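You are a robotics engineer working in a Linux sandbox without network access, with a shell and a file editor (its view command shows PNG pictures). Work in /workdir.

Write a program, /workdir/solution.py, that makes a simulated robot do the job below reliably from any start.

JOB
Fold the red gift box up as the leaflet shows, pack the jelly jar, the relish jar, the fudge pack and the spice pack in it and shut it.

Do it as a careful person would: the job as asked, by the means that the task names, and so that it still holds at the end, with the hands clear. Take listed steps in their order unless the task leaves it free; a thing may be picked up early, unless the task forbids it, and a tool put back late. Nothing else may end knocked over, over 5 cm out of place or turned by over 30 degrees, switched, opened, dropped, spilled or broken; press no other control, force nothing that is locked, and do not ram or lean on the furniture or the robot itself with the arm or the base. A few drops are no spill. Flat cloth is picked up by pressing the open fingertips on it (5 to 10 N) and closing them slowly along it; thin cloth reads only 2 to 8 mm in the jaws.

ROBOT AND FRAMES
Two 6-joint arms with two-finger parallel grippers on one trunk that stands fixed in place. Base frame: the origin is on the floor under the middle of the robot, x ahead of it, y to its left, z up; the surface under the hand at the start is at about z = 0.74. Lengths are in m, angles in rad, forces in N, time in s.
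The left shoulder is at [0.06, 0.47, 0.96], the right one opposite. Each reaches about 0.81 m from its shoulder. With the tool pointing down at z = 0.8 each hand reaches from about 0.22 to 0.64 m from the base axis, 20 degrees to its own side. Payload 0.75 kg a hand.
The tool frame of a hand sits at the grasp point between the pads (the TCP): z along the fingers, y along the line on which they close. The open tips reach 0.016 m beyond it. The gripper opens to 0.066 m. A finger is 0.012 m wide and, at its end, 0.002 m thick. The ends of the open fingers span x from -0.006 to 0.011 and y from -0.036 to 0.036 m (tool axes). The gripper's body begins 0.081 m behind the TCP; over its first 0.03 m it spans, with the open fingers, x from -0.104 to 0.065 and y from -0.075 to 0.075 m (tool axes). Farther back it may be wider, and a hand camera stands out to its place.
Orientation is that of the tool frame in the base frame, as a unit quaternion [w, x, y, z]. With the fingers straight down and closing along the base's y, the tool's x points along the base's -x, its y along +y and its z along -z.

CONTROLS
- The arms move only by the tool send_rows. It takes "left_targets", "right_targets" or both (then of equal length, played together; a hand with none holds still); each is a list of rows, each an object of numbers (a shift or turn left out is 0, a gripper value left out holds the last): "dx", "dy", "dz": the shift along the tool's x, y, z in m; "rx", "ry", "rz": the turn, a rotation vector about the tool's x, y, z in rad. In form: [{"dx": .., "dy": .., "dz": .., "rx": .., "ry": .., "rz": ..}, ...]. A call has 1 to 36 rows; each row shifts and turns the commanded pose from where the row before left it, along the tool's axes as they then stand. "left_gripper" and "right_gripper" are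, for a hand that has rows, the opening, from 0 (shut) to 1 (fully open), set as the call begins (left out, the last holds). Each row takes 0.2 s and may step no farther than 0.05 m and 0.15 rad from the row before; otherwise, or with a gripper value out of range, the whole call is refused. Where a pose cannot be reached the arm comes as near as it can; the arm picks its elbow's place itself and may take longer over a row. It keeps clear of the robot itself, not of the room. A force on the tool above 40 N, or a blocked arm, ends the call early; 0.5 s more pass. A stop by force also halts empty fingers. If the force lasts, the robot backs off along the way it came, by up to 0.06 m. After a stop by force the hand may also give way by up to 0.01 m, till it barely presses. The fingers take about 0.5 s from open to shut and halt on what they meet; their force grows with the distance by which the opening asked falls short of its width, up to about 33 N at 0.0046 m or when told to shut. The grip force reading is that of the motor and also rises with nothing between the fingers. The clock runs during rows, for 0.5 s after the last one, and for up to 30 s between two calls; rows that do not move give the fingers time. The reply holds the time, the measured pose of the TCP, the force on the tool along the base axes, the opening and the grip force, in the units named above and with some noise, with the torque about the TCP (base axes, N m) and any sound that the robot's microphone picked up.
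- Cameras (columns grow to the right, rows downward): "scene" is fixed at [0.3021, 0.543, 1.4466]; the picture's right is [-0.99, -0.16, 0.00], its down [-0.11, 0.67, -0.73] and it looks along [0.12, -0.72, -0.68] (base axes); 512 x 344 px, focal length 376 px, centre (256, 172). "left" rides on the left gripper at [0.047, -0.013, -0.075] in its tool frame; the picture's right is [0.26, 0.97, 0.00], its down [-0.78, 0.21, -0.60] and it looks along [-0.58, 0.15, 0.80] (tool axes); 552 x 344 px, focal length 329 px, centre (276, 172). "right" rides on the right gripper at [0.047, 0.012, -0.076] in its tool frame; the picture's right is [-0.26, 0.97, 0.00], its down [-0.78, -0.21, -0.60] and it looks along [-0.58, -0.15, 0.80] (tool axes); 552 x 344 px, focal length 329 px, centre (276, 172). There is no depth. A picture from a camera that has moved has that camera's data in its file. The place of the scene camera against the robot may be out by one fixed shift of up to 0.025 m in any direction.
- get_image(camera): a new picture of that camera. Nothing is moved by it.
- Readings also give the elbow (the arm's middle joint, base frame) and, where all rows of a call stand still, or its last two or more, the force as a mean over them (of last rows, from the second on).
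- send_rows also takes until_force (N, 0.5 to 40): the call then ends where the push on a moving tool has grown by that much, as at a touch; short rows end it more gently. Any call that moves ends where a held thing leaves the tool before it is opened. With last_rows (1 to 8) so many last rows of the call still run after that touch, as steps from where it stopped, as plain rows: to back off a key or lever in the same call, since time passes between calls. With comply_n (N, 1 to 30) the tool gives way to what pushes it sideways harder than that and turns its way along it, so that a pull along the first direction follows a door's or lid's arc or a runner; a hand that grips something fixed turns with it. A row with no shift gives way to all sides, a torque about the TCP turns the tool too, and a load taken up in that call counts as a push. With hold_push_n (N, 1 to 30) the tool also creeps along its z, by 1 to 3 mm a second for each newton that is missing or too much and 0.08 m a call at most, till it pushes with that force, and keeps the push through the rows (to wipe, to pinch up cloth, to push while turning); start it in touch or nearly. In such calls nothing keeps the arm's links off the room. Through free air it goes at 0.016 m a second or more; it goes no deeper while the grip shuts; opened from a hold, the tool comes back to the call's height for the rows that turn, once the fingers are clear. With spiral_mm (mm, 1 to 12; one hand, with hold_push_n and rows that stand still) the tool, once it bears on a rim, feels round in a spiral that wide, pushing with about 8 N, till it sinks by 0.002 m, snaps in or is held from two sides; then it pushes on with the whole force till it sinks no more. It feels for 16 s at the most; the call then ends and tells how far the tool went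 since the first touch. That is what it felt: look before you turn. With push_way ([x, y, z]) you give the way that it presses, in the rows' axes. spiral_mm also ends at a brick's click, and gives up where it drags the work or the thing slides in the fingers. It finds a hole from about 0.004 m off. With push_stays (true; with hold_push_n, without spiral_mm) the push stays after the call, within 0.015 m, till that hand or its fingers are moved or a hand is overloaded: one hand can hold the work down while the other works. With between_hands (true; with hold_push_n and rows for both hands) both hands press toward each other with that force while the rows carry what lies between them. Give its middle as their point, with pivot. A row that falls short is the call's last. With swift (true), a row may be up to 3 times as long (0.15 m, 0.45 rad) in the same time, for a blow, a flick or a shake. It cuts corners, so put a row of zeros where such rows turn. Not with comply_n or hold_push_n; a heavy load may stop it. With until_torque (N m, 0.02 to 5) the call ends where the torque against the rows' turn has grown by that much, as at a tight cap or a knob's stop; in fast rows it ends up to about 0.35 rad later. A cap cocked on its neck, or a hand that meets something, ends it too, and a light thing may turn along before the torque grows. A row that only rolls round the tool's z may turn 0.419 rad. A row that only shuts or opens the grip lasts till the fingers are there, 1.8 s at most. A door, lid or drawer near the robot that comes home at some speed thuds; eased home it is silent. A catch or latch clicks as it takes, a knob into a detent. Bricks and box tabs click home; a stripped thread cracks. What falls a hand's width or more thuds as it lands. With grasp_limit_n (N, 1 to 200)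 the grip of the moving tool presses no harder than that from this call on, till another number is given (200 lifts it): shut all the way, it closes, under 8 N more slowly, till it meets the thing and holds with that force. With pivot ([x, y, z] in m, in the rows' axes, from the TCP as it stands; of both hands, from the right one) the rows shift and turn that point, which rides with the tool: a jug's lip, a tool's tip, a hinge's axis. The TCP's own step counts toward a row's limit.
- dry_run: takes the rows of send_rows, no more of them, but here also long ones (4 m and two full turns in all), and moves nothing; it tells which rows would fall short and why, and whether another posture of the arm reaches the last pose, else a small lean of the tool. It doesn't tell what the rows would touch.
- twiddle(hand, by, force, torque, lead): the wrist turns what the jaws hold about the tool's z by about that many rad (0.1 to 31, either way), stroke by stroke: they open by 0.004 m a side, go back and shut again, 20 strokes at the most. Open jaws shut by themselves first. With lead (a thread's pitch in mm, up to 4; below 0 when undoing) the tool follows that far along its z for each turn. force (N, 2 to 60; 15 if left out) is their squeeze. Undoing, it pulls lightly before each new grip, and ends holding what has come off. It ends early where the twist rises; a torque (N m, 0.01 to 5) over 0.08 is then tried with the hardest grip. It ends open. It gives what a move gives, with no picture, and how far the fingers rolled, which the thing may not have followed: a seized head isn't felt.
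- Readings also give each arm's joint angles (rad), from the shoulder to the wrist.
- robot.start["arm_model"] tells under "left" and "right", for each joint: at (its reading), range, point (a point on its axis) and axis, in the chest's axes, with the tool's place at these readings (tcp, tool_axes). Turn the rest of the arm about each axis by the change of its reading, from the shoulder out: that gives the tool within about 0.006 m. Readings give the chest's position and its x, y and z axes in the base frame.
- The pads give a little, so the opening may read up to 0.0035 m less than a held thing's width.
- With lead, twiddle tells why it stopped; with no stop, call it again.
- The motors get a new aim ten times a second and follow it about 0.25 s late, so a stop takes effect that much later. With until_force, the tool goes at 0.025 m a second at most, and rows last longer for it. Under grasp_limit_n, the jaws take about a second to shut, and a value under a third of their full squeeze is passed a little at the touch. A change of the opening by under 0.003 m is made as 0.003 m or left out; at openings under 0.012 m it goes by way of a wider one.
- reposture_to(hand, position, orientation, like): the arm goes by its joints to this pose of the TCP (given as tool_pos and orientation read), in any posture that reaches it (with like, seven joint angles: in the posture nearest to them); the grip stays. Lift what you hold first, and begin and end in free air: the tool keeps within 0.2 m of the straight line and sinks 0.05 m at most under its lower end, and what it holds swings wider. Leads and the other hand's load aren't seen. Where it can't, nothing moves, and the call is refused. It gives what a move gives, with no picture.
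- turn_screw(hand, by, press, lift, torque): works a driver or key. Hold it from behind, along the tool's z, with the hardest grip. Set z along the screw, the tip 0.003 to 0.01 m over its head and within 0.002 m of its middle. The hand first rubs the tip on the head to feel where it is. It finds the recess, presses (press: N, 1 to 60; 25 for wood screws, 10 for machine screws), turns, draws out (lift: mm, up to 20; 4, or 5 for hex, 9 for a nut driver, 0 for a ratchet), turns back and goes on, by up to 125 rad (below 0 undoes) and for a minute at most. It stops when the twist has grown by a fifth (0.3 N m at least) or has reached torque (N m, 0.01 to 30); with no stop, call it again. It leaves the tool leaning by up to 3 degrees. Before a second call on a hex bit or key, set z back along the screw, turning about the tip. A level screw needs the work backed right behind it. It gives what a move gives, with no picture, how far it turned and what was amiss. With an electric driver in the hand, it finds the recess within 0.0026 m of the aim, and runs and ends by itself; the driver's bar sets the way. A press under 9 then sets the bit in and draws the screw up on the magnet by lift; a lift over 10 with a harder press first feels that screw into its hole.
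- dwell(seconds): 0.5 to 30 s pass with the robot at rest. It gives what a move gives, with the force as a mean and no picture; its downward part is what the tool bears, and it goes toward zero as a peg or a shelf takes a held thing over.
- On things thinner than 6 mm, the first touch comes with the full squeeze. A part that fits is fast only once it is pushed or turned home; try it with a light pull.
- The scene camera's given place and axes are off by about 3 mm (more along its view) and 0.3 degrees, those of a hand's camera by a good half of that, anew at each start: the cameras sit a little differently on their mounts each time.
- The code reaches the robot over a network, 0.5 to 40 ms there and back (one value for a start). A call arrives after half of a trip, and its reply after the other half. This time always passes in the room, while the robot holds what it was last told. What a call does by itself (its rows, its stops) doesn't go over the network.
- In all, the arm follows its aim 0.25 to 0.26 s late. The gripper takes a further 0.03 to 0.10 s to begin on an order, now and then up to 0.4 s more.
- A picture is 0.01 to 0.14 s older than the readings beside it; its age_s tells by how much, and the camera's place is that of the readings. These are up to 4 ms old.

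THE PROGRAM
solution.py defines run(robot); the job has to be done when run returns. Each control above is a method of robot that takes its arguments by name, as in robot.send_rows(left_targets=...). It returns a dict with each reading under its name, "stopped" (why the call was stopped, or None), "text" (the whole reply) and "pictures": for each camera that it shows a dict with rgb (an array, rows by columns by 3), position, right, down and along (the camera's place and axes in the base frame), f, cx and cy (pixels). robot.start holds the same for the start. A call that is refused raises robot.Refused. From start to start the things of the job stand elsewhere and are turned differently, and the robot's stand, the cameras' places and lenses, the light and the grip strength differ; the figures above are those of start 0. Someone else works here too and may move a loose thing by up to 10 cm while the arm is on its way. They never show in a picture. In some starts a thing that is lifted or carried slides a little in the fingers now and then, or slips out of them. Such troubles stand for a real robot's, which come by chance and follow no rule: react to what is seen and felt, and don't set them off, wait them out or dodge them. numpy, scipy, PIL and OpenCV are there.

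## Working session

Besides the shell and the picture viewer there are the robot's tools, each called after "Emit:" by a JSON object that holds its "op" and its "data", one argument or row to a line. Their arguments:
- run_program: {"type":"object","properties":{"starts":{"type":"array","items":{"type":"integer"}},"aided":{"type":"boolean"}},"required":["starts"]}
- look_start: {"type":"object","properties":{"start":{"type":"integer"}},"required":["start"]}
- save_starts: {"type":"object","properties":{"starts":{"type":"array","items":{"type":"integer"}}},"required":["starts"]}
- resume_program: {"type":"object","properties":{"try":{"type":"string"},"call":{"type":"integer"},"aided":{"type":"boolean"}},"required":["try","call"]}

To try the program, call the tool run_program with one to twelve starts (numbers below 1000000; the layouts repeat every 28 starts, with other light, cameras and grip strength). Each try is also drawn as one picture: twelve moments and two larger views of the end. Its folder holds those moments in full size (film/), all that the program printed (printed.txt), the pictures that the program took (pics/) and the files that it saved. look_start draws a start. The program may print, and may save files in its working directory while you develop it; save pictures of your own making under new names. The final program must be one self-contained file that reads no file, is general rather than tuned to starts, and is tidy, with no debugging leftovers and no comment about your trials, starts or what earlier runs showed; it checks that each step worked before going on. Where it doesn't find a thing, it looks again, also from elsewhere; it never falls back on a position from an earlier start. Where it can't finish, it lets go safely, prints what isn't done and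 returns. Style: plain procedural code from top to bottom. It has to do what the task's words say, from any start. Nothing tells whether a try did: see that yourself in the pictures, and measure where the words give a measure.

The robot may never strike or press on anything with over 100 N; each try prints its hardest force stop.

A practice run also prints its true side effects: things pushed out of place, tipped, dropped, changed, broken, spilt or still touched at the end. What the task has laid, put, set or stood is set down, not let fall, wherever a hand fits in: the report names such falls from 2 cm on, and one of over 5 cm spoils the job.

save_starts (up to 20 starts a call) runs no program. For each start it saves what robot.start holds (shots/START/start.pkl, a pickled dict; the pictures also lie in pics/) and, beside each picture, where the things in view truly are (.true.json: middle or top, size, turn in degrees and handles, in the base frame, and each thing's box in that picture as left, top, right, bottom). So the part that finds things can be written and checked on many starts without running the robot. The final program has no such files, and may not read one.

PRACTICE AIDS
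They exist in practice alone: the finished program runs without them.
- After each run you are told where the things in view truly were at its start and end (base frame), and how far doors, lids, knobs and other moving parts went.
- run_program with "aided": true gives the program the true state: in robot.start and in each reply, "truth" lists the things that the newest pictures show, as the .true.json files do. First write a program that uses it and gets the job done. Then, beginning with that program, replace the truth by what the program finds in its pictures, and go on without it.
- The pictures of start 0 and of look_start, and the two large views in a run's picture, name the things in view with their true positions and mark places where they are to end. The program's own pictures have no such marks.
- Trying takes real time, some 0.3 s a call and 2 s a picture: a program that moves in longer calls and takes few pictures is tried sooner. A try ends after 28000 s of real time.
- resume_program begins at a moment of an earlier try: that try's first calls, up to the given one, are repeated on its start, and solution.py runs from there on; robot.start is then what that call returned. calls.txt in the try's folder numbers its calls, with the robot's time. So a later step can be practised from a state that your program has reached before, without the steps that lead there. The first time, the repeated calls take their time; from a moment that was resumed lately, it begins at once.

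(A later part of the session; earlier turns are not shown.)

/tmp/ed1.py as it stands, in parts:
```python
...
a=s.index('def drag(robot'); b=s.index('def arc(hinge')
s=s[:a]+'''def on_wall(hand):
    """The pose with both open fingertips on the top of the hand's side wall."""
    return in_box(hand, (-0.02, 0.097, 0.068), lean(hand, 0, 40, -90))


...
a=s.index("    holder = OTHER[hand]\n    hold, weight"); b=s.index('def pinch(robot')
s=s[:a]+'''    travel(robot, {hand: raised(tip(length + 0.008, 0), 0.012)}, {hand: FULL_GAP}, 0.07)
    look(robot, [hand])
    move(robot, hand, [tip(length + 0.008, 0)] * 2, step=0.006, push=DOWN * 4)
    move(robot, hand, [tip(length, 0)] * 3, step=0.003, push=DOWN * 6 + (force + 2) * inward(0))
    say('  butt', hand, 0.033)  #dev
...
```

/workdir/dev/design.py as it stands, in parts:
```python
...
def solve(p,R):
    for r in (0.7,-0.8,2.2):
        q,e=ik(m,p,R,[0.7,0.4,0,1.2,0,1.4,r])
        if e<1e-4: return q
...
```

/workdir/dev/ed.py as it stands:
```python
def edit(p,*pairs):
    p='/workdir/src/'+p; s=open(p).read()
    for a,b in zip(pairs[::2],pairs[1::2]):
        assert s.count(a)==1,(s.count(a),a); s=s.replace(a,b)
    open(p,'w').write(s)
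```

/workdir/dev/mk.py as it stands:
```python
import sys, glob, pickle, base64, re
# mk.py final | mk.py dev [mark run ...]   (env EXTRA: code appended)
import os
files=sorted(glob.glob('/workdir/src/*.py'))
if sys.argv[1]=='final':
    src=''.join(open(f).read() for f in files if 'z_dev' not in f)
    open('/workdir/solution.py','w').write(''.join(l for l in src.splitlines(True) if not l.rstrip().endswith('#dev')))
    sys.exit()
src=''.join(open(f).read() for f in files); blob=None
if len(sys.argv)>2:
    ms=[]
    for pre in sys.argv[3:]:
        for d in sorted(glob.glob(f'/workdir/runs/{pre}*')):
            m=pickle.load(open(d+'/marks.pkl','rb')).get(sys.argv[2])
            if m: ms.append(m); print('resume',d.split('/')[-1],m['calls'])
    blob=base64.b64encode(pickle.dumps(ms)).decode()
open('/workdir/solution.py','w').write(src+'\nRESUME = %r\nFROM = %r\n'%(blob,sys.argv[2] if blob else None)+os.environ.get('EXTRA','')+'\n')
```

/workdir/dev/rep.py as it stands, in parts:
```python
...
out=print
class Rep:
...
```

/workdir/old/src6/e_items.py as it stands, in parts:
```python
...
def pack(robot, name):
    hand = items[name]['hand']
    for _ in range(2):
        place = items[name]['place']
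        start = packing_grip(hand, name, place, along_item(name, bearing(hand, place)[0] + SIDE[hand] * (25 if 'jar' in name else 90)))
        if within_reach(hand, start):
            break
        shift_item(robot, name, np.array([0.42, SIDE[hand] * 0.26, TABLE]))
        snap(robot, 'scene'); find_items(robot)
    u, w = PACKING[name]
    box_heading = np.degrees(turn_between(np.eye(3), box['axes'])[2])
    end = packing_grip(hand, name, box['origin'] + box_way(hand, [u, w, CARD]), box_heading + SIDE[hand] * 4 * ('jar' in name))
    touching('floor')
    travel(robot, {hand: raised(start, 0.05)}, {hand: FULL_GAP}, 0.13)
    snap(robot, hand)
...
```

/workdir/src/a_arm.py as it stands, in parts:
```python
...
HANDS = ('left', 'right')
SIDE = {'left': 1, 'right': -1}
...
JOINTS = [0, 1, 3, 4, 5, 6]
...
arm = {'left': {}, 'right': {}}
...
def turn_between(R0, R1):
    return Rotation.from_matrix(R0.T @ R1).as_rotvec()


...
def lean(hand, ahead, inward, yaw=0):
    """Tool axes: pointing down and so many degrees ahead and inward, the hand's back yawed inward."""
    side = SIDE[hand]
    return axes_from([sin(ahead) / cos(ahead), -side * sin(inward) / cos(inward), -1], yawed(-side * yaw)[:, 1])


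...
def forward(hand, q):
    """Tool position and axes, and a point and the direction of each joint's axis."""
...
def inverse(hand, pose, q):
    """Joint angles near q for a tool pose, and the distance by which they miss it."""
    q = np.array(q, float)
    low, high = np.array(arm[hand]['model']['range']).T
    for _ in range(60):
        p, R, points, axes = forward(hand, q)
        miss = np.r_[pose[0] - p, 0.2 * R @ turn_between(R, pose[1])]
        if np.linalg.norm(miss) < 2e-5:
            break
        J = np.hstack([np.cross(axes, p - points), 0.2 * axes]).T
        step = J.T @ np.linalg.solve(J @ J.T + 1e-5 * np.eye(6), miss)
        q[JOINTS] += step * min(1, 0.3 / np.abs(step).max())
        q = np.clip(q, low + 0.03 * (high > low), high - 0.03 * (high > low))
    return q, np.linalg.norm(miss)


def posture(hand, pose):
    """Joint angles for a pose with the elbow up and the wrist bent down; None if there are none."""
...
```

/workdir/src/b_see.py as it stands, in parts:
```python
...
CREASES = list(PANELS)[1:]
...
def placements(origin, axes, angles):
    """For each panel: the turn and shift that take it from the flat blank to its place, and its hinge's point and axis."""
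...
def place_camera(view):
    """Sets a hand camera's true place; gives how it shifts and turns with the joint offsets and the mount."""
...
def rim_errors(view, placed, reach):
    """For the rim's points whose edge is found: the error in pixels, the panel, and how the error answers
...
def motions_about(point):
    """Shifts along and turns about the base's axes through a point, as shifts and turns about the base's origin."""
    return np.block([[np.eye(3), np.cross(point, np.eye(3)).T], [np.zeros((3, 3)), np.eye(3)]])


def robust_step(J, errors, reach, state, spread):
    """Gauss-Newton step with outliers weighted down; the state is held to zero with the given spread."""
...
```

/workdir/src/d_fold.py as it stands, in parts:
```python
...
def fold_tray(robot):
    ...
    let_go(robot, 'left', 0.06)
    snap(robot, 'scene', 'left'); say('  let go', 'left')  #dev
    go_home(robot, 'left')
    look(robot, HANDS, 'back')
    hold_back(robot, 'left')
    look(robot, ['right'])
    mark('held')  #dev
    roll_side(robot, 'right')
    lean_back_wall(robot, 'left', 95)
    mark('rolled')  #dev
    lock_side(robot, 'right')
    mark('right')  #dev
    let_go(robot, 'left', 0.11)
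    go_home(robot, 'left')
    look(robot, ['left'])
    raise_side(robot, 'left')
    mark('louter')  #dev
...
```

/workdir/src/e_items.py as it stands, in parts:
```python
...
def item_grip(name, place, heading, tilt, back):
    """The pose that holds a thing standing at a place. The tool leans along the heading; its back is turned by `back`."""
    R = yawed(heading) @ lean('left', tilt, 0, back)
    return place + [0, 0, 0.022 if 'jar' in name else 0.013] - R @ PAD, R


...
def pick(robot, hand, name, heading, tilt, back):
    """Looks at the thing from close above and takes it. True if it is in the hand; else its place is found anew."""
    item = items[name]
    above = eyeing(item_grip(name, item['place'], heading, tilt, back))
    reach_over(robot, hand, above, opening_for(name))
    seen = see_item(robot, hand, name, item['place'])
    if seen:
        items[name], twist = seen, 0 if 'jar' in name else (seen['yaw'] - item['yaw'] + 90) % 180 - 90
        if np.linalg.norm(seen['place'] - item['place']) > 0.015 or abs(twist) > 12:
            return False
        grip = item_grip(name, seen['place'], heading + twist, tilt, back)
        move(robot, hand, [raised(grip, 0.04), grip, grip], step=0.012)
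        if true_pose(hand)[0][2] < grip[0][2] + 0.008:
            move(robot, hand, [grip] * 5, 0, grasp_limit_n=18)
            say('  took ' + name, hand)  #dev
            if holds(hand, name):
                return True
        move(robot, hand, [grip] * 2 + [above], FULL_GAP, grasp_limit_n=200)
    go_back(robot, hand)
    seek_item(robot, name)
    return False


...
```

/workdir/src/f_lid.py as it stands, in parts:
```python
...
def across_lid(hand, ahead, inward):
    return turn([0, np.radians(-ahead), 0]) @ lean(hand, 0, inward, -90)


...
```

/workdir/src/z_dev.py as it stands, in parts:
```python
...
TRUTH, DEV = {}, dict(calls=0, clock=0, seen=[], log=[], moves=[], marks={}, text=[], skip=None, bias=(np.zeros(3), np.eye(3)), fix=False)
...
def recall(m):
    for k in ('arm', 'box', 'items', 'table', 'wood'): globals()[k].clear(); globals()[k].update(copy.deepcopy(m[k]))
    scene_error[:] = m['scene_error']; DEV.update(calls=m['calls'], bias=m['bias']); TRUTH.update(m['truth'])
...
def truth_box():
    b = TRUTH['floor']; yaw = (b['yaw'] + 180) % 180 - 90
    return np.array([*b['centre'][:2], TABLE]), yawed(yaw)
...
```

```bash
cd /workdir; cat > /tmp/e.py <<'EOF'
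exec(open('/workdir/dev/ed.py').read())
edit('a_arm.py','''    low, high = np.array(arm[hand]['model']['range']).T
''','''    low, high = np.array(arm[hand]['model']['range'])[JOINTS].T + [[0.03], [-0.03]]
''','''        step = J.T @ np.linalg.solve(J @ J.T + 1e-5 * np.eye(6), miss)
        q[JOINTS] += step * min(1, 0.3 / np.abs(step).max())
        q = np.clip(q, low + 0.03 * (high > low), high - 0.03 * (high > low))
''','''        for _ in range(2):
            step = J.T @ np.linalg.solve(J @ J.T + 1e-5 * np.eye(6), miss)
            J = J * np.where(step > 0, q[JOINTS] < high, q[JOINTS] > low)
        q[JOINTS] = np.clip(q[JOINTS] + step * 0.3 / max(0.3, np.abs(step).max()), low, high)
''')
edit('e_items.py','''        if np.linalg.norm(seen['place'] - item['place']) > 0.015 or abs(twist) > 12:
            return False
        grip = item_grip(name, seen['place'], heading + twist, tilt, back)
''','''        grip = item_grip(name, seen['place'], heading + twist, tilt, back)
        if np.linalg.norm(seen['place'] - item['place']) > 0.015 or abs(twist) > 12 or posture(hand, grip) is None:
            return False
''')
EOF
python3 /tmp/e.py; cat /tmp/all.sh; python3 dev/mk.py dev;  python3 dev/mock2.py 24 all 2>&1 | tail -60 | cut -c1-200; python3 dev/mk.py dev rears 048_start5
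```

```text
cd /workdir; (for i in $(seq 0 27); do echo $i; done) | xargs -P2 -I{} sh -c 'python3 dev/mock2.py {} items > /tmp/mock_{}.txt 2>&1'; for i in $(seq 0 27); do grep -v -e "floor" -e "held/jj 4" -e "held/rj 4" -e "==" -e took -e "^start" -e "lim1/ [0-9]*@[0-9]*$" -e "draw_nearer . rows . f+/.p 0@.; . f-/.p 0@.$" /tmp/mock_$i.txt | cut -c1-170 | head -8 | sed "s/^parked/$i:/"; done; grep -c took /tmp/mock_?.txt /tmp/mock_??.txt | cut -d: -f2 | tr '\n' ' '
start 24 [0.293 0.028] -6 jel 0.49 0.31 rel 0.30 -0.24 fud 0.54 0.20 spi 0.66 -0.14
19s == survey
   ? clear_table>shift_item>draw_nearer 8 rows r f+/sp 0@5; r f-/sp 0@5
   ? clear_table>shift_item>draw_nearer 9 rows r f+/sp 0@0; r f-/sp 0@0
29s   drew spice pack ('right',)
   ? clear_table>shift_item>draw_nearer 8 rows r f+/sp 0@5; r f-/sp 0@5
   ? clear_table>shift_item>draw_nearer 9 rows r f+/sp 0@0; r f-/sp 0@0
44s   drew spice pack ('right',)
58s   took spice pack ('right',)
78s   took fudge pack ('left',)
94s   took jelly jar ('left',)
112s   took relish jar ('right',)
   ? clear_table>shift_item>set_down 5 rows r lim1/ 9@2
   ? clear_table>shift_item>set_down 3 rows r lim1/ 9@0
parked jel 0.50 0.34 188 rel 0.67 -0.24 196 fud 0.59 0.31 188 spi 0.59 -0.23 179
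137s == flat
   ? fold_tray>fold_wall>take_ear 29 rows l lim6/ 6@25
   ? fold_wall>take_ear 4 rows l lim6/ 9@2
   ? fold_wall>take_ear 4 rows l lim6/ 8@0
   ? fold_wall>take_ear>pinch 1 rows l lim6/ 8@0
   ? fold_wall>take_ear>pinch 3 rows l lim6/ 8@0
200s == back
200s == work
260s == front
334s == lears
401s == rears
429s == router
   ? hold_back>take_hold>pinch 7 rows l rail/lw 2@6
   ? hold_back>take_hold>pinch 3 rows l rail/lw 2@0
   ? hold_back>lean_back_wall 6 rows l rail/lw 2@0
445s == held
   ? fold_tray>lean_back_wall 6 rows l rail/lw 2@0
459s == rolled
   ? fold_tray>lock_side 4 rows r block/lid 0@0; r block/tuck 0@0; r block/rw 0@0
   ? fold_tray>lock_side 4 rows r block/lid 0@0; r block/tuck 0@0; r block/rw 0@0
   ? fold_tray>lock_side 3 rows r block/lid 0@0; r block/tuck 0@0; r block/rw 0@0
   ? fold_tray>lock_side 6 rows r block/lid 0@0; r block/tuck 0@0; r block/rw 0@0
   ? fold_tray>lock_side 3 rows r block/lid 0@0; r block/tuck 1@0; r block/rw 0@0
   ? fold_tray>lock_side 7 rows r block/lid 0@0; r block/tuck 0@3; r block/rw 0@0
   ? fold_tray>lock_side 4 rows r block/lid 0@0; r block/tuck 0@0; r block/rw 0@0
   ? fold_tray>lock_side 3 rows r block/lid 0@0; r block/tuck 0@0; r block/rw 0@0
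   ? fold_tray>lock_side 10 rows r block/lid 0@0; r block/tuck 0@0; r block/rw 0@0
   ? fold_tray>lock_side 3 rows r block/lid 0@0; r block/tuck 1@0; r block/rw 0@0
   ? fold_tray>lock_side 7 rows r block/lid 0@0; r block/tuck 0@3; r block/rw 0@0
   ? fold_tray>lock_side 4 rows r block/lid 0@0; r block/tuck 0@0; r block/rw 0@0
   ? fold_tray>lock_side 3 rows r block/lid 0@0; r block/tuck 0@0; r block/rw 0@0
   ? fold_tray>lock_side 10 rows r block/lid 0@0; r block/tuck 0@0; r block/rw 0@0
   ? fold_tray>lock_side 3 rows r block/lid 0@0; r block/tuck 1@0; r block/rw 0@0
   ? fold_tray>lock_side 7 rows r block/lid 0@0; r block/tuck 0@3; r block/rw 0@0
   ? fold_tray>lock_side 4 rows r block/lid 0@0; r block/tuck 0@0; r block/rw 0@0
   ? fold_tray>lock_side 3 rows r block/lid 0@0; r block/tuck 0@0; r block/rw 0@0
   ? fold_tray>lock_side 10 rows r block/lid 0@0; r block/tuck 0@0; r block/rw 0@0
   ? fold_tray>lock_side 3 rows r block/lid 0@0; r block/tuck 1@0; r block/rw 0@0
STUCK the tabs of the right wall do not click home
489s == end
resume 048_start5 221
```

```bash
cd /workdir; grep -n "click\|roll_side\|'front'" dev/mock2.py | cut -c1-220; sed -i "s/lean_back_wall(robot, 'left', 95)/lean_back_wall(robot, 'left', 93)/" src/d_fold.py; python3 dev/mk.py dev rears 048_start5
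```

```text
29:    if who[-2]=='roll_side': sounds.append('click')
68:    if 'front' in d and box['angles'].get('front')==12: box['angles']['front']=26
94:        box['origin']=np.array([0.43,0,TABLE]); box['angles'].update({'front':89,'back':90,**{h+n:90 for h in HANDS for n in(' outer',' top',' inner',' front ear',' back ear')}})
resume 048_start5 221
```

Emit:
{"op": "resume_program", "data": {
  "try": "048_start5",
  "call": 221,
  "aided": true
}}

```text
start 5: the program ran to its end; ended at 1021 s after 379 calls; force stops 1, the hardest at 40 N; side effects: none; picture: runs/051_start5/film.png
truly, at the start (base frame, m): red gift box middle [0.246, -0.046, 0.741], turned -88.0 degrees; jelly jar middle [0.417, 0.182, 0.76], turned 75.0 degrees; red gift box inside top [0.25, -0.046, 0.743], turned -88.0 degrees; relish jar middle [0.369, -0.316, 0.76], turned 7.0 degrees; fudge pack middle [0.49, 0.31, 0.75], turned -153.0 degrees; spice pack middle [0.448, -0.261, 0.75], turned -39.0 degrees; red gift box right lid wing middle [0.443, -0.149, 0.741], turned to 0.0 degrees (shut 90.0, open 0.0); red gift box right outer wall middle [0.252, -0.177, 0.741], turned to 0.0 degrees (shut 90.0, open 0.0); red gift box right wall top middle [0.253, -0.213, 0.741], turned to 0.0 degrees (shut 90.0, open 0.0); red gift box back wall middle [0.343, -0.042, 0.741], turned to -0.0 degrees (shut 90.0, open 0.0); red gift box right inner wall middle [0.255, -0.248, 0.741], turned to 0.0 degrees (shut 90.0, open 0.0); red gift box lid middle [0.438, -0.038, 0.741], turned to -0.0 degrees (shut 90.0, open 0.0); red gift box left back ear middle [0.336, 0.081, 0.741], turned to 0.0 degrees (shut 90.0, open 0.0); red gift box left lid wing middle [0.434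, 0.073, 0.741], turned to 0.0 degrees (shut 90.0, open 0.0); red gift box left wall top middle [0.24, 0.121, 0.741], turned to 0.0 degrees (shut 90.0, open 0.0); red gift box left outer wall middle [0.241, 0.085, 0.741], turned to 0.0 degrees (shut 90.0, open 0.0)
truly, at the end (base frame, m): red gift box middle [0.415, -0.004, 0.741], turned -93.0 degrees; jelly jar middle [0.45, 0.025, 0.763], turned 92.0 degrees; relish jar middle [0.445, -0.043, 0.763], turned -41.0 degrees; fudge pack middle [0.393, 0.031, 0.753], turned 178.0 degrees; spice pack middle [0.386, -0.037, 0.753], turned -4.0 degrees; red gift box right lid wing middle [0.407, -0.091, 0.822], turned to 89.4 degrees (shut 90.0, open 0.0); red gift box right wall top middle [0.41, -0.099, 0.807], turned to 82.3 degrees (shut 90.0, open 0.0); red gift box left lid wing middle [0.416, 0.083, 0.822], turned to 92.1 degrees (shut 90.0, open 0.0); red gift box left wall top middle [0.419, 0.091, 0.807], turned to 83.1 degrees (shut 90.0, open 0.0); red gift box right outer wall middle [0.41, -0.102, 0.774], turned to 89.6 degrees (shut 90.0, open 0.0); red gift box left outer wall middle [0.42, 0.095, 0.774], turned to 89.6 degrees (shut 90.0, open 0.0); red gift box right inner wall middle [0.41, -0.095, 0.775], turned to 97.0 degrees (shut 90.0, open 0.0); red gift box left inner wall middle [0.419, 0.088, 0.775], turned to 96.2 degrees (shut 90.0, open 0.0); red gift box tuck flap middle [0.347, 0.0, 0.869], turned to 49.2 degrees (shut 90.0, open 0.0); red gift box lid middle [0.426, -0.004, 0.842], turned to 54.8 degrees (shut 90.0, open 0.0); red gift box front wall middle [0.351, 0.0, 0.774], turned to 90.7 degrees (shut 90.0, open 0.0)
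truly, parts that move: red gift box right lid wing turns from 90 (shut) to 0 (open) degrees: 0 at the start, 0 to 150.3 on the way, 89.4 at the end; red gift box right outer wall turns from 90 (shut) to 0 (open) degrees: 0 at the start, 0 to 90.4 on the way, 89.6 at the end; red gift box right wall top turns from 90 (shut) to 0 (open) degrees: 0 at the start, -0.3 to 98.9 on the way, 82.3 at the end; red gift box back wall turns from 90 (shut) to 0 (open) degrees: -0 at the start, -0 to 138.8 on the way, 90.9 at the end; red gift box right inner wall turns from 90 (shut) to 0 (open) degrees: 0 at the start, -0.1 to 109.9 on the way, 97 at the end; red gift box lid turns from 90 (shut) to 0 (open) degrees: -0 at the start, -3.2 to 87 on the way, 54.8 at the end; red gift box left back ear turns from 90 (shut) to 0 (open) degrees: 0 at the start, -25.8 to 146.3 on the way, 89.6 at the end; red gift box left lid wing turns from 90 (shut) to 0 (open) degrees: 0 at the start, -2.8 to 154.5 on the way, 92.1 at the end
Stopped: the lid does not stay shut. Not done: shut the lid.
```

```bash
cd /workdir; d=$(ls -d runs/* | tail -1); echo $d; cut -c1-170 $d/dev.txt
```

```text
runs/051_start5
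   see 224 look share 0.72 err [-2.9  2.9 -1. ] lfe-8
   ! call 226 ['lift_side', 'prise', 'move'] ['stopped in row 5 (right hand): the force on the tool passed its limit at 40 N (the readings are from after the stop); the c
227 431s   butt [-41.7 238.3   0.8] g65.7 [1. 1. 0.] back=71 lfe=98 lbe=87 rbe=87 | 422 2 742 y-1 t0
229 434s   up [-39.4 212.1  51. ] g65.9 [-11. -14.   7.] back=71 lfe=98 lbe=87 rbe=87 rt=19 ri=27 | 423 4 741 y0 t0
   see 232 look share 0.73 err [-3.8  2.  -0.5] lfe-8 *ri-1
237 450s   up [-29.3 103.7  44.6] g65.9 [-2. -7.  2.] back=71 lfe=98? lbe=87 rbe=87 ro=82 rt=5 ri=9 | 423 4 742 y0 t0
   BAD 240 look share 0.77 err [-4.9 -0.2 -1. ] lfe-8 *ro+3 *ri-1
240 453s == router back=71 lfe=98? lbe=87 rbe=87 ro=28 rt=3 ri=7 | 423 4 742 y0 t0
244 456s   let go [-65.1  79.   87. ] g39.9 [ 7. -8. -6.] back=71? lfe=98 lbe=87 rbe=87 ro=28 rt=3 ri=7 | 424 3 741 y-1 t0
   BAD 249 look share 0.83 err [-5.1  1.2 -0.5] *back+1 lfe-8
252 469s   pinch [87.8 65.3 73.9] g2.0 [-12.   4.   6.] back=72 lfe=97 lbe=87 rbe=87? ro=29 rt=3 ri=7 | 422 2 742 y0 t0
   BAD 255 look share 0.79 err [-4.6  1.6 -1.7] lfe-8
255 471s == held back=86 lfe=97 lbe=87 rbe=87? ro=28 rt=3 ri=6 | 420 4 741 y0 t0
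256 473s   under [-34.3 218.6  57.2] g65.8 [-7. -2.  6.] back=86 lfe=97 lbe=87 rbe=87? ro=34 rt=3 ri=6 | 420 4 741 y0 t0
258 477s   over [-36.2 116.2 116.5] g65.7 [-9. -7.  3.] back=86 lfe=97 lbe=87 rbe=87? ro=73 rt=8 ri=12 | 420 5 741 y0 t0
260 479s   over [-37.4  78.3  97.5] g65.7 [-8. -9.  6.] back=86 lfe=97? lbe=87 rt=15 ri=20 | 420 5 741 y0 t0
262 480s   over [-35.8  55.3  71.1] g65.8 [-8. -9.  6.] back=86 lfe=97? lbe=87 rt=66 ri=24 | 420 5 741 y-1 t0
264 482s   down 202 [-34.7  52.1  54.2] g53.9 [-8. -8.  5.] front=87 back=87 lfe=97? lbe=87 rt=90 ri=23 | 420 5 741 y-1 t0
266 483s   down 225 [-32.7  56.6  36.9] g42.1 [-7. -8.  6.] front=87 back=87 lfe=97? lbe=87 rt=98 ri=38 | 420 5 741 y-1 t0
268 484s   down 248 [-31.3  68.9  24.8] g26.5 [-6. -6.  6.] front=87 back=87 lfe=97? lbe=87 rt=99 ri=61 | 421 7 741 y-1 t0
269 485s == rolled front=87 lid=2 lfe=97? lbe=87 lw=-2 rt=99 ri=60 | 419 6 741 y1 t0
271 488s   pinched [-31.6  92.8  17.9] g8.3 [-5. -0. -4.] front=86 lid=2 lfe=97? lbe=87 lw=-2 rt=70 ri=110 | 418 4 742 y1 t0
275 492s   slid [-28.6  93.2  13.4] g8.5 [-5. -3. 25.] front=84 lid=2 lfe=97? lbe=87 lw=-3 rt=79 ri=101 | 419 5 741 y1 t0
277 496s   pinched [-30.5  96.5  24.9] g8.4 [ 3.  7. -3.] front=84 lid=4 lfe=97? lbe=87 lw=-3 rt=79 ri=101 | 411 1 744 y1 t2
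   ! call 279 ['<lambda>', 'lock_side', 'move'] ['heard: click, click']
281 500s   slid [-30.1  96.1   3.8] g8.5 [-2. -0.  5.] front=86 lid=2 lfe=97? lbe=87 lw=-2 rt=81 ri=99 | 412 1 741 y0 t0
281 500s == right front=86 lid=2 lfe=97? lbe=87 lw=-2 rt=81 ri=99 | 412 1 741 y0 t0
   see 287 look share 0.86 err [-2.9  2.5 -1. ] lfe-7
   see 290 look share 0.87 err [-3.4  2.6 -1.2] lfe-7
292 514s   butt [-41.8 233.    0.3] g65.9 [-8. 17. 10.] front=86 lfe=97 lbe=87 rt=81 ri=99 | 415 -2 741 y0 t0
294 516s   up [-38.9 208.   53.3] g65.9 [-9. 14.  7.] front=86 lfe=97 lbe=87 lt=19 li=32 rt=81 ri=99 | 416 -4 741 y0 t0
   BAD 297 look share 0.89 err [-4.8  1.3 -1.5] lfe-7 *li-2
302 533s   up [-27.  104.7  45. ] g65.9 [-4.  6.  3.] front=86 lfe=97 lo=84 lt=6 li=11 rt=81 ri=99 | 418 -5 742 y-1 t0
   see 305 look share 0.89 err [-3.3  1.2 -1. ] lfe-7 *lo+1 *li-0
305 536s == louter front=86 lfe=97? lo=28 lt=3 li=8 rt=81 ri=99 | 418 -5 742 y-1 t0
306 538s   under [-30.1 217.2  55.6] g65.9 [-7.  3.  5.] front=86 lfe=97? lo=35 lt=3 li=8 rt=81 ri=99 | 418 -5 742 y-1 t0
308 542s   over [-34.5 114.9 115.5] g65.9 [-6.  5.  3.] front=86 lfe=97 lo=76 lt=8 li=14 rt=81 ri=99 | 418 -5 742 y-1 t0
310 544s   over [-33.5  76.6  98.7] g65.8 [-6.  8.  5.] front=86 lfe=97 lt=18 li=26 rt=81 ri=99 | 418 -5 741 y-1 t0
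312 546s   over [-31.4  52.   70.5] g65.9 [-6.  7.  6.] front=86 lfe=97 lt=64 li=28 rt=81 ri=99 | 418 -5 741 y-1 t0
314 546s   down 202 [-30.   50.7  54.4] g54.2 [-7.  9.  5.] front=86 lfe=97 lt=82 li=28 rt=81 ri=99 | 418 -5 741 y-1 t0
316 548s   down 225 [-23.1  59.5  35.3] g41.4 [-7. 11.  6.] front=86 lfe=93 lt=96 li=40 rt=81 ri=99 | 419 -5 741 y-1 t0
   ! call 317 ['<lambda>', 'roll_side', 'move'] ['stopped in row 2 (left hand): the held thing left the tool; the commanded pose is now the measured one']
320 552s   down 248 [-24.5  75.3  22.9] g24.5 [ 5. -4. -1.] front=86 lt=97 li=64 rt=81 ri=99 | 420 -7 741 y-1 t0
322 555s   pinched [-23.5  94.9  18.2] g8.5 [ 3. -3. -0.] front=86 lt=70 li=110 rt=81 ri=99 | 421 -7 741 y-2 t0
   ! call 324 ['<lambda>', 'lock_side', 'move'] ['heard: click, click']
326 559s   slid [-22.7  94.9   7.3] g8.4 [ 4. -4. 18.] front=86 lt=83 li=98 rt=81 ri=99 | 421 -7 741 y-2 t0
   see 335 find_box share 0.85 err [-3.5  0.3 -0.6] *lo+1 *ro+2
335 568s == step2  | 419 -4 741 y-3 t0
   item 338 jelly jar 1.00 [-7.  6.  0.] [607. 308. 760.] 0
340 579s   took jelly jar [177.9 323.2  12.7] g42.1 [-7.  3.  4.]  | 419 -4 741 y-3 t0
   item 343 jelly jar 0.68 [-7.5  3.3  0. ] [439. 174. 839.] 1
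343 583s   in hand [-2.  0.  0.]  | 419 -4 741 y-3 t0
346 588s   down [38.4 33.  15.9] g42.1 [-9. 12.  7.]  | 419 -4 741 y-3 t0
   item 349 jelly jar 0.91 [-3.5  5.2  0. ] [455.  24. 763.] 0
   see 355 find_box share 0.84 err [-3.   1.5 -0.4] 
355 599s == jelly jar  | 419 -4 741 y-3 t0
   item 358 relish jar 0.87 [6. 6. 0.] [ 600. -232.  760.] 0
360 612s   took relish jar [201.2 215.2  14.2] g42.1 [-4. -0.  3.]  | 419 -4 741 y-3 t0
   item 364 relish jar 0.63 [ 0.6 11.5  0. ] [ 419. -193.  840.] 1
364 626s   in hand [-1.  6.  0.]  | 419 -4 741 y-3 t0
367 631s   down [38.6 35.1 16.1] g42.1 [-7. -6. 10.]  | 419 -4 741 y-3 t0
   item 370 relish jar 0.88 [-1.   8.6  0. ] [450. -44. 763.] 0
   see 376 find_box share 0.85 err [-2.6  1.8 -0.1] 
376 641s == relish jar  | 419 -4 741 y-3 t0
   item 379 fudge pack 0.95 [-6.  4.  0.] [511. 346. 750.] 0
381 652s   took fudge pack [ 79.4 352.1   4. ] g35.3 [-0.  0.  5.]  | 419 -4 741 y-3 t0
   item 384 fudge pack 0.64 [-6.2  2.3 -1. ] [379. 174. 833.] 1
384 656s   in hand [-1.  0.  0.]  | 419 -4 741 y-3 t0
387 662s   down [-22.3  34.3   7.1] g35.3 [-8. 11. 10.]  | 419 -4 741 y-3 t0
   item 390 fudge pack 0.74 [-8.8  2.5  2. ] [398.  30. 753.] 0
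   see 396 find_box share 0.86 err [-2.9  1.8 -0.2] 
396 673s == fudge pack  | 419 -4 741 y-3 t0
   item 399 spice pack 0.99 [4. 8. 3.] [ 587. -312.  750.] 0
401 684s   took spice pack [183.1 296.5   2.3] g34.9 [-13.  -4.   4.]  | 419 -4 741 y-3 t0
   item 404 spice pack 0.65 [0.8 4.7 4. ] [ 363. -186.  833.] 0
404 688s   in hand [-1.  1.  0.]  | 419 -4 741 y-3 t0
407 694s   down [-23.9  33.    4. ] g34.9 [1. 1. 7.]  | 419 -4 741 y-3 t0
   item 410 spice pack 0.82 [-1.8  4.5  1. ] [391. -38. 753.] 0
   see 416 find_box share 0.85 err [-2.9  2.1 -0.3] 
416 705s == spice pack  | 419 -4 741 y-3 t0
416 705s == step3  | 419 -4 741 y-3 t0
420 714s   pinch [ 57.8  60.3 233.9] g2.0 [-6.  4.  3.] lid=2 | 419 -4 741 y-3 t0
425 736s   over [ 37.9  48.1 133.8] g0.0 [-6. -4.  2.] tuck=2 rw=150 | 416 -1 741 y-3 t0
   see 429 look share 0.89 err [-3.3  1.2 -0.1] *rw+0
   see 435 find_box share 0.88 err [-2.9  2.  -0.2] 
439 758s   pinch [ 62.2  63.  234.8] g2.0 [-11.  -5.   1.] rw=90 | 416 -1 741 y-3 t0
444 779s   over [ 41.6  48.5 133.4] g0.0 [-4.  4.  3.] tuck=2 lw=154 rw=90 | 411 -3 742 y-2 t0
   BAD 448 look share 0.90 err [-4.   1.3 -2.2] *lw+4
448 784s == wings tuck=2 lw=92 rw=90 | 411 -2 741 y-2 t0
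453 801s   bent [ 36.7  61.1 191.3] g2.0 [-6. -4.  5.] lid=-3 tuck=93 lw=92 rw=90 | 411 -2 742 y-2 t0
   see 459 look share 0.89 err [-3.3  2.3 -0.8] *tuck+1
459 810s == creased lid=2 tuck=54 lw=92 rw=90? | 411 -2 741 y-2 t0
466 824s   at 53 115 [-49.5  -7.5 106.9] g55.7 [-11. -14.   4.] lid=50 tuck=106 lw=92 rw=90 | 412 -2 741 y-2 t0
468 826s   at 61 116 [-53.3  -7.4  95.3] g55.9 [ 7. 12.  2.] lid=57 tuck=105? lw=92 rw=90 | 412 -2 741 y-2 t0
470 827s   at 68 111 [-56.   -7.8  89.2] g55.4 [-5. -6.  9.] lid=62 tuck=105? lw=92 rw=90 | 412 -2 741 y-2 t0
472 829s   at 74 104 [-55.9  -7.9  89.1] g55.9 [ -7. -11.  11.] lid=62 tuck=102 lw=92 rw=90 | 412 -2 741 y-2 t0
474 830s   at 79 97 [-55.3  -8.3  91.2] g55.9 [-5. -7. 12.] lid=63 tuck=101 lw=92 rw=90 | 412 -2 741 y-2 t0
   ! call 475 ['shut_lid', 'tuck_in', 'move'] ['stopped in row 3 (right hand): the held thing left the tool; the commanded pose is now the measured one']
479 835s   pressed [-10.4  -3.1  71.6] g54.7 [ 7. 10.  9.] lid=86 tuck=49 lw=92 rw=90 | 412 -2 741 y-2 t0
   see 489 find_box share 0.95 err [-3.1  3.3 -1.4] *lid-1 *tuck+6
495 870s   at 51 68 [-73.2   0.9 122.8] g55.0 [-2. -3.  4.] lid=55 tuck=59 lw=92 rw=90 | 412 -2 741 y-2 t0
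497 872s   at 51 82 [-67.7  -1.1 114.9] g55.2 [0. 2. 6.] lid=57 tuck=70 lw=92 rw=90 | 412 -2 741 y-2 t0
499 873s   at 51 100 [-63.3  -2.6 106.3] g55.2 [-11. -13.   1.] lid=60 tuck=82 lw=92 rw=90 | 412 -2 741 y-2 t0
501 875s   at 53 115 [-57.   -2.6 100.6] g55.4 [-13. -14.   1.] lid=61 tuck=94 lw=92 rw=90 | 412 -2 741 y-2 t0
503 876s   at 61 116 [-56.9  -3.9  91.1] g55.4 [ 5. 12.  2.] lid=64 tuck=98 lw=92 rw=90 | 412 -2 741 y-2 t0
505 878s   at 68 111 [-56.5  -4.5  90.1] g56.0 [ 2.  5. 13.] lid=65 tuck=97 lw=92 rw=90 | 412 -2 741 y-2 t0
507 879s   at 74 104 [-56.4  -4.6  90. ] g56.6 [ 0.  2. 17.] lid=66 tuck=96 lw=92 rw=90 | 412 -2 741 y-2 t0
509 881s   at 79 97 [-55.9  -4.6  91.5] g56.6 [ -7. -10.  15.] lid=67 tuck=94 lw=92 rw=90 | 412 -2 741 y-2 t0
   ! call 510 ['shut_lid', 'tuck_in', 'move'] ['stopped in row 4 (right hand): the held thing left the tool; the commanded pose is now the measured one']
514 886s   pressed [-11.5  -1.5  71.1] g54.5 [ 8. 11. 11.] lid=87 tuck=47 lw=92 rw=90 | 412 -2 741 y-2 t0
   BAD 524 find_box share 0.91 err [-2.9  4.2 -1.4] *lid-2 *tuck+29
530 921s   at 52 68 [-71.3   0.2 119. ] g55.0 [-3. -3.  3.] lid=58 tuck=58 lw=92 rw=90 | 412 -2 741 y-2 t0
532 922s   at 52 82 [-68.1  -1.8 112.7] g55.0 [1. 2. 3.] lid=60 tuck=66 lw=92 rw=90 | 412 -3 741 y-2 t0
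534 924s   at 52 100 [-64.   -2.8 102.9] g55.2 [-11. -13.   2.] lid=63 tuck=78 lw=92 rw=90 | 412 -3 741 y-2 t0
536 925s   at 53 115 [-57.9  -4.1  98.6] g55.4 [-12. -12.   1.] lid=64 tuck=90 lw=92 rw=90 | 412 -3 741 y-2 t0
538 926s   at 61 116 [-59.7  -5.3  83.9] g55.4 [ 6. 15. -1.] lid=72 tuck=91 lw=92 rw=90 | 412 -3 741 y-2 t0
540 928s   at 68 111 [-61.4  -5.1  79.2] g55.7 [-1.  0.  3.] lid=74 tuck=88 lw=92 rw=90 | 413 -3 741 y-2 t0
542 929s   at 74 104 [-63.8  -4.6  77.4] g55.7 [0. 4. 5.] lid=75 tuck=85 lw=92 rw=90 | 413 -3 741 y-2 t0
544 931s   at 79 97 [-67.4  -3.7  74.6] g55.2 [-6. -7.  4.] lid=78 tuck=72 lw=92 rw=90 | 413 -3 741 y-2 t0
547 933s   pressed [-13.6  -2.2  70.8] g54.3 [-7. -8. 13.] lid=87 tuck=48 lw=92 rw=90 | 413 -3 741 y-2 t0
   BAD 557 find_box share 0.93 err [-3.1  5.  -0.1] *lid-2 *tuck+23
564 970s   at 52 68 [-70.8   0.4 121.8] g55.0 [-3. -3.  3.] lid=57 tuck=56 lw=92 rw=90 | 413 -3 741 y-2 t0
566 971s   at 52 82 [-68.5  -1.2 113.3] g55.2 [4. 7. 2.] lid=59 tuck=65 lw=92 rw=90 | 413 -3 741 y-2 t0
568 973s   at 52 100 [-62.8  -1.7 105.3] g55.3 [-11. -14.   1.] lid=62 tuck=80 lw=92 rw=89 | 413 -3 741 y-2 t0
570 974s   at 53 115 [-55.2  -2.  100.4] g55.4 [-14. -15.   2.] lid=64 tuck=94 lw=92 rw=89 | 413 -3 741 y-2 t0
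572 976s   at 61 116 [-56.5  -5.1  92. ] g55.3 [ 6. 12.  2.] lid=65 tuck=96 lw=92 rw=89 | 413 -3 741 y-2 t0
574 977s   at 68 111 [-56.5  -6.   90.1] g55.9 [ 0.  2. 14.] lid=66 tuck=96 lw=92 rw=89 | 413 -3 741 y-2 t0
576 978s   at 74 104 [-56.6  -5.8  90.1] g56.6 [-7. -8. 13.] lid=66 tuck=94 lw=92 rw=89 | 413 -3 741 y-2 t0
578 980s   at 79 97 [-56.4  -5.9  91.9] g56.3 [-2. -2. 15.] back=87 lid=67 tuck=93 lw=92 rw=89 | 413 -3 741 y-2 t0
   ! call 579 ['shut_lid', 'tuck_in', 'move'] ['stopped in row 3 (right hand): the held thing left the tool; the commanded pose is now the measured one']
583 985s   pressed [-11.5  -0.3  71.4] g54.5 [ 2.  1. 12.] lid=86 tuck=50 lw=92 rw=89 | 413 -3 741 y-2 t0
   BAD 593 find_box share 0.93 err [-2.5  4.5 -1.4] *lid-3 *tuck+18
600 1020s END lid=55 tuck=49 lw=92 rw=89 | 415 -4 741 y-3 t0
```

```bash
cd /workdir; sed -i "s/if who\[-2\]=='roll_side'/if who[-2]=='lock_side'/" dev/mock2.py; sed -n '/^def rim(/,/^def rough_box/p;/^def fit_arms/,$p' src/b_see.py; sed -n 1,22p src/a_arm.py
```

```text
def rim(view, placed):
    """The points of the box's edges that bound it in a view: place, pixel, outward normal and panel."""
    mask = silhouette(view, placed)
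    points = np.vstack([(EDGES[name][:, :3] + [0, 0, facing(view, name, placed)]) @ placed[name][0].T + placed[name][1] for name in PANELS])
    ways = np.vstack([EDGES[name][:, 3:] @ placed[name][0].T for name in PANELS])
    panels = np.repeat(list(PANELS), [len(EDGES[name]) for name in PANELS])
    pixels = project(view, points)
    along = project(view, points + 1e-3 * ways) - pixels
    normals = along[:, ::-1] * [1, -1] / (np.linalg.norm(along, axis=1, keepdims=True) + 1e-9)
    step = sample(mask, pixels + 1.5 * normals) - sample(mask, pixels - 1.5 * normals)
    normals[step > 0] *= -1
    keep = (np.abs(step) > 0.6) & (sample(mask, pixels + 4 * normals) < 0.3) & ((points - view['place']) @ view['axes'][:, 2] > 0.03)
    keep &= ((pixels > 3) & (pixels < np.array(mask.shape[::-1]) - 4)).all(1) & (sample(telling(view, placed), pixels) > 0.9)
    return points[keep], pixels[keep], normals[keep], panels[keep]


def seek_edges(view, pixels, normals, reach):
    """How far along each normal the red ends, and whether it does within reach."""
    steps = np.arange(-reach - 3, reach + 3.1)
    probes = pixels[:, None] + steps[None, :, None] * normals[:, None]
    red, unseen = sample(view['red'], probes), sample(view['clear'], probes) < 0.9
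    fall = (red[:, :-4] + red[:, 1:-3] - red[:, 3:-1] - red[:, 4:]) / 2
    fall[unseen[:, :-4] | unseen[:, 4:]] = 0
    steps = steps[2:-2]
    best = np.argmax((fall * (1 - 0.5 * (steps / reach) ** 2))[:, 1:-1], 1) + 1
    before, peak, after = (fall[np.arange(len(pixels)), best + k] for k in (-1, 0, 1))
    fraction = np.clip(0.5 * (before - after) / np.minimum(before - 2 * peak + after, -1e-6), -1, 1)
    return steps[best] + fraction, (peak > 0.08) & (before > 0) & (after > 0)


def rim_errors(view, placed, reach):
    """For the rim's points whose edge is found: the error in pixels, the panel, and how the error answers
    to a shift and a turn about the base's origin. Last, for all the rim's points, whether they lie on their edge."""
    points, pixels, normals, panels = rim(view, placed)
    if len(points) < 5:
        return np.zeros(0), panels[:0], np.zeros((0, 6)), []
    errors, found = seek_edges(view, pixels, normals, reach)
    local = (points - view['place']) @ view['axes']
    gradient = (np.c_[normals, -(normals * local[:, :2]).sum(1) / local[:, 2]] * view['f'] / local[:, 2:]) @ view['axes'].T
    return errors[found], panels[found], np.c_[gradient, np.cross(points, gradient)][found], list(found & (np.abs(errors) < 2))


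def motions_about(point):
    """Shifts along and turns about the base's axes through a point, as shifts and turns about the base's origin."""
    return np.block([[np.eye(3), np.cross(point, np.eye(3)).T], [np.zeros((3, 3)), np.eye(3)]])


def robust_step(J, errors, reach, state, spread):
    """Gauss-Newton step with outliers weighted down; the state is held to zero with the given spread."""
    prior, step = np.diag(1 / np.square(spread)), np.zeros(len(state))
    for round_ in range(6):
        scale = max(reach / 6, 1) * (2 if round_ < 2 else 1)
        weights = 1 / (1 + ((errors - J @ step) / scale) ** 2) ** 2 / max(reach / 5, 1) ** 2 / 16
        step = np.linalg.solve(J.T @ (weights[:, None] * J) + prior, J.T @ (weights * errors) - prior @ state)
    return step


def shift_box(step):
    box.update(origin=box['origin'] + [*step[:2], 0], axes=turn([0, 0, step[2]]) @ box['axes'])


def rough_box(views, yaws):
def fit_arms(views, reaches):
    """Fits the flat blank's place, both arms' joint offsets and the cameras' mounts to the views.
    Gives the share of the blank's rim that lies where it should."""
    spread = np.array([0.05, 0.05, 0.2] + 2 * ([0.012, 0.008, 0.012, 0.04, 0.04, 0.04] + [0.0012] * 3 + [0.003] * 3))
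    columns = {'left': slice(3, 15), 'right': slice(15, 27)}
    for reach in reaches:
        placed, rows, errors, hits = box_panels(), [], [], []
        for view in views:
            motion = place_camera(view)
            error, _, answers, on_edge = rim_errors(view, placed, reach)
            J = np.zeros((len(error), 27))
            J[:, :3] = answers @ motions_about(box['origin'])[:, [0, 1, 5]]
            J[:, columns[view['camera']]] = -answers @ motions_about(view['place']) @ motion
            rows.append(J)
            errors.append(error)
            hits += on_edge
        state = np.concatenate([np.zeros(3)] + [np.r_[arm[hand]['offsets'][JOINTS], arm[hand]['mount']] for hand in HANDS])
        step = robust_step(np.vstack(rows), np.concatenate(errors), reach, state, spread)
        shift_box(step)
        for hand in HANDS:
            arm[hand]['offsets'][JOINTS] += step[columns[hand]][:6]
            arm[hand]['mount'] += step[columns[hand]][6:]
    return sum(hits) / (len(hits) + 20)
"""Folds the roll-end gift box, packs two jars and two packs in it and shuts it.

Box frame: the origin is under the middle of the floor, u points to the lid, v to the left, z up.
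Moves for one hand are written with w, the distance toward that hand's own side, so they serve both.
"""
import re

import cv2
import numpy as np
from scipy.spatial import cKDTree
from scipy.spatial.transform import Rotation

HANDS = ('left', 'right')
SIDE = {'left': 1, 'right': -1}
OTHER = {'left': 'right', 'right': 'left'}
TABLE = 0.74
JOINTS = [0, 1, 3, 4, 5, 6]
FRICTION_LAG = np.array([2.8, 12, 0, 6, 2.8, 3, 3.3]) / 1000
STIFFNESS = np.array([70, 315, 300, 60, 115, 30])
FULL_GAP = 0.066
TIP = np.array([0.0038, 0, 0.016])
DOWN = np.array([0, 0, -1.0])
```

```bash
cd /workdir; cat > /tmp/c1.py <<'EOF'
exec(open('/workdir/dev/rep.py').read())
def load(runs):
    V=[]
    for run in runs:
        r=Rep(run)
        for i,l in enumerate(r.L):
            if l['cam'] in HANDS and 'floor' in l['seen'] and 'snap' not in l['by'] and 'see_item' not in l['by']:
                recall(l if l['wood'].get(l['cam']) is not None else r.L[-1]); v=r.view(i); o,B=truth_box()
                v['placed']=placements(o,B,{n:TRUTH[n].get('now',0) for n in CREASES if n in TRUTH}); v['n']=l['n']; v['by']=l['by']; v['o']=o; V.append(v)
    recall(r.L[-1]); return V,r
def fit(V,reaches):
    spread=np.array([0.012, 0.008, 0.012, 0.04, 0.04, 0.04] + [0.0012] * 3 + [0.003] * 3)
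    for h in HANDS:
        for reach in reaches:
            rows,errors=[],[]
            for view in V:
                if view['camera']!=h: continue
                motion=place_camera(view); error,_,answers,_=rim_errors(view,view['placed'],reach)
                rows.append(-answers@motions_about(view['place'])@motion); errors.append(error)
            step=robust_step(np.vstack(rows),np.concatenate(errors),reach,np.r_[arm[h]['offsets'][JOINTS],arm[h]['mount']],spread)
            arm[h]['offsets'][JOINTS]+=step[:6]; arm[h]['mount']+=step[6:]
if __name__=='__main__':
    V,r=load(sys.argv[1:]); old={h:arm[h]['offsets'].copy() for h in HANDS}; om={h:arm[h]['mount'].copy() for h in HANDS}
    fit(V,(20,12,8,5,4))
    out(sys.argv[1],'bias',DEV['bias'][0]*1000,np.degrees(turn_between(np.eye(3),DEV['bias'][1])[2]).round(2))
    for h in HANDS:
        out(' ',h,(old[h][JOINTS]*1000).round(),(om[h]*1000).round(1),'->',(arm[h]['offsets'][JOINTS]*1000).round(),(arm[h]['mount']*1000).round(1))
        E=[]
        for pose in [(np.array([0.42,SIDE[h]*0.1,0.77]),lean(h,0,10)),(np.array([0.36,0,0.83]),across_lid(h,20,12)),(np.array([0.38,SIDE[h]*0.23,0.75]),lean(h,0,14))]:
            q=posture(h,pose); E.append((forward(h,q-arm[h]['offsets']+old[h])[0]-pose[0])*1000)
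        out('     believed-true',*[e.round(1) for e in E])
        res=[]
        for v in V:
            if v['camera']==h:
                place_camera(v); e,_,a,_=rim_errors(v,v['placed'],8)
                if len(e)>40:
                    s=robust_step(a@motions_about(v['o'])[:,[0,1,5]],e,8,np.zeros(3),[0.01,0.01,0.05]); res.append(s[:2]*1000)
        res=np.array(res); out('     view residual n',len(res),'rms',np.sqrt((res**2).mean(0)),'max',np.abs(res).max(0))
EOF
(python3 /tmp/c1.py 048_start5 051_start5; python3 /tmp/c1.py 048_start24; python3 /tmp/c1.py 044_start2 ) > /tmp/o1.txt 2>&1 &
(for s in 8 12 16 27; do python3 /tmp/c1.py 044_start$s; done) > /tmp/o2.txt 2>&1; wait; cat /tmp/o1.txt /tmp/o2.txt
```

```text
048_start5 bias [-0.99  0.97  0.  ] 1.58
  left [  7.   4.  -5. -48.  49.  64.] [-0.1 -0.   0.3 -0.1  0.2 -0.3] -> [  5.  16. -24. -57.  54.  53.] [-1.3 -1.   1.9 -1.2  4.6  0.1]
     believed-true [-4.4  1.   1.2] [-4.2  2.4  0.3] [-4.9  1.4  1.2]
     view residual n 33 rms [1.39 1.79] max [4.06 4.93]
  right [ 26.   6. -11. -20. -17. -23.] [ 0.7  1.6  0.4 -1.7  1.7 -0.5] -> [ 17.   2.  -2. -12. -18. -15.] [ 0.3  0.6  0.5 -1.4  0.4 -0.2]
     believed-true [-0.6  4.   0.4] [-2.   4.5  1.2] [0.8 3.8 0.1]
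     view residual n 37 rms [1.19 1.54] max [3.06 5.76]
048_start24 bias [ 0.32 -1.7   0.  ] -0.42
  left [ 30.  -2.   5. -47. -44. -44.] [ 0.8 -0.8 -0.6  0.4  0.5  0.4] -> [ 27.  -4.  11. -48. -46. -35.] [ 0.9 -1.6 -0.8  0.3 -0.2  0.6]
     believed-true [ 0.  -2.2  0.5] [-0.6 -2.2  0.7] [ 1.  -2.1  0.3]
     view residual n 25 rms [0.83 1.29] max [2.1  4.12]
  right [  0.   3.  -3. -28.  27.  70.] [ 0.  -0.1 -0.1  0.4  0.2  0.4] -> [  2.   8.  -9. -30.  27.  65.] [-1.8  0.9 -1.   1.2  6.  -0. ]
     believed-true [-0.6 -1.3  0.8] [-0.2 -1.7  0.5] [-1.1 -1.2  0.7]
     view residual n 28 rms [1.14 0.93] max [3.28 2.4 ]
044_start2 bias [-4.48 -4.26  0.  ] 0.14
  left [-10.   7. -11.  57.  31.  18.] [ 0.7 -0.3  0.2  0.7  1.3 -0.1] -> [-22.   4. -11.  51.  34.  11.] [-0.5  0.2  1.1  0.2  2.1 -0.1]
     believed-true [-4.8 -4.8 -1.2] [-6.2 -4.  -1.5] [-2.8 -4.  -0.9]
     view residual n 33 rms [1.15 0.95] max [3.85 1.93]
  right [ 24.   5.   1. -81.  19. -49.] [-1.1  0.2  0.9  0.1 -0.1 -0.4] -> [ 23.  12. -13. -80.  21. -48.] [-1.9  1.2  2.2  3.1  3.6 -0.8]
     believed-true [-2.8 -2.6 -0.6] [-1.9 -3.1 -1.1] [-4.1 -2.5 -0.4]
     view residual n 35 rms [0.8  1.42] max [2.31 3.75]
044_start8 bias [-3.79  0.54  0.  ] 0.25
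  left [ -9.   6.  -8.  -4.  55. -17.] [-0.6 -1.5  0.4  0.9  0.   0.6] -> [-10.  16. -24.  -9.  61. -24.] [-2.5 -1.   1.4 -0.2  2.4  0.6]
     believed-true [-2.8  0.8  1.4] [-2.9  1.6  0.8] [-3.3  1.3  1.2]
     view residual n 31 rms [1.14 0.91] max [3.44 3.47]
  right [ 23.  -1.   1. -22. -22.  38.] [ 0.   0.4  0.4 -0.8  0.9  0.1] -> [ 13.   3.  -0. -19. -23.  37.] [ 0.5  0.4  0.4 -1.9  1.2  0.1]
     believed-true [-3.4  3.3  1.6] [-4.3  2.7  1.8] [-2.3  3.   1.2]
     view residual n 34 rms [1.   1.46] max [3.42 4.05]
044_start12 bias [0.07 1.7  0.  ] -0.16
  left [ 11.   0.   4. -23. -14.  15.] [ 0.2  1.4  0.2 -2.6 -0.2 -0.5] -> [ 10.  -1.   3. -20. -13.  18.] [-0.1  0.9  1.2 -3.3  0.9 -0.3]
     believed-true [-0.4  0.2 -0.7] [-0.3  0.1 -0.6] [-0.5  0.2 -0.5]
     view residual n 34 rms [1.22 1.35] max [3.43 4.92]
  right [-26.  -4.   7.  66.  10.  21.] [ 0.7 -0.4  0.3  1.3  0.3  0.3] -> [-30.  -1.   3.  66.  17.  19.] [ 0.2 -0.6  0.   3.2 -1.1  0.3]
     believed-true [-0.9  1.6  0.5] [-1.8  1.6  0.6] [-0.4  0.9  0.4]
     view residual n 33 rms [1.07 1.09] max [2.44 2.56]
044_start16 bias [ 2.37 -1.05  0.  ] -0.29
  left [ 40.   6.  -5. -79. -35.  46.] [ 0.4  0.2 -0.1  0.2  0.6 -0.4] -> [ 42.   5.   3. -79. -39.  55.] [ 1.  -1.  -0.4 -0.2 -0.7 -0.1]
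     believed-true [ 2.5 -0.6  1.8] [ 2.3 -0.9  2.1] [ 2.9 -0.9  1.3]
     view residual n 28 rms [1.3 1.2] max [4.2  2.95]
  right [  4.   7. -10. -17.  12. -25.] [ 1.  -0.   1.3 -0.5  1.5 -0. ] -> [  7.   6.  -8. -16.  12. -27.] [ 0.9  0.1  1.5 -0.   1.  -0.1]
     believed-true [ 1.9 -1.  -0. ] [ 2.1 -0.7  0.1] [ 1.5 -0.9 -0. ]
     view residual n 26 rms [1.5  1.27] max [5.03 3.04]
044_start27 bias [-1.09 -2.63  0.  ] 0.12
  left [ 1.  3. -3. 19. -5. 28.] [-0.5 -0.5  0.   0.3 -1.   0. ] -> [-5.  0.  3. 19. -7. 28.] [-0.3 -0.1 -0.8  1.2 -2.1 -0.1]
     believed-true [-1.3 -3.5  0.3] [-2.3 -3.3  0.5] [ 0.1 -3.3  0.2]
     view residual n 25 rms [1.15 1.09] max [2.93 3.72]
  right [ -1.   3.  -1. -16.  24.  17.] [-0.5 -0.9  0.4  1.6 -0.4  0.3] -> [ -2.   9.  -9. -14.  24.  14.] [-1.5  0.   0.4  3.7  3.1 -0.1]
     believed-true [-1.6 -1.2  0.6] [-1.1 -1.6  0.5] [-2.2 -1.1  0.6]
     view residual n 23 rms [0.8  1.36] max [2.37 4.  ]
```

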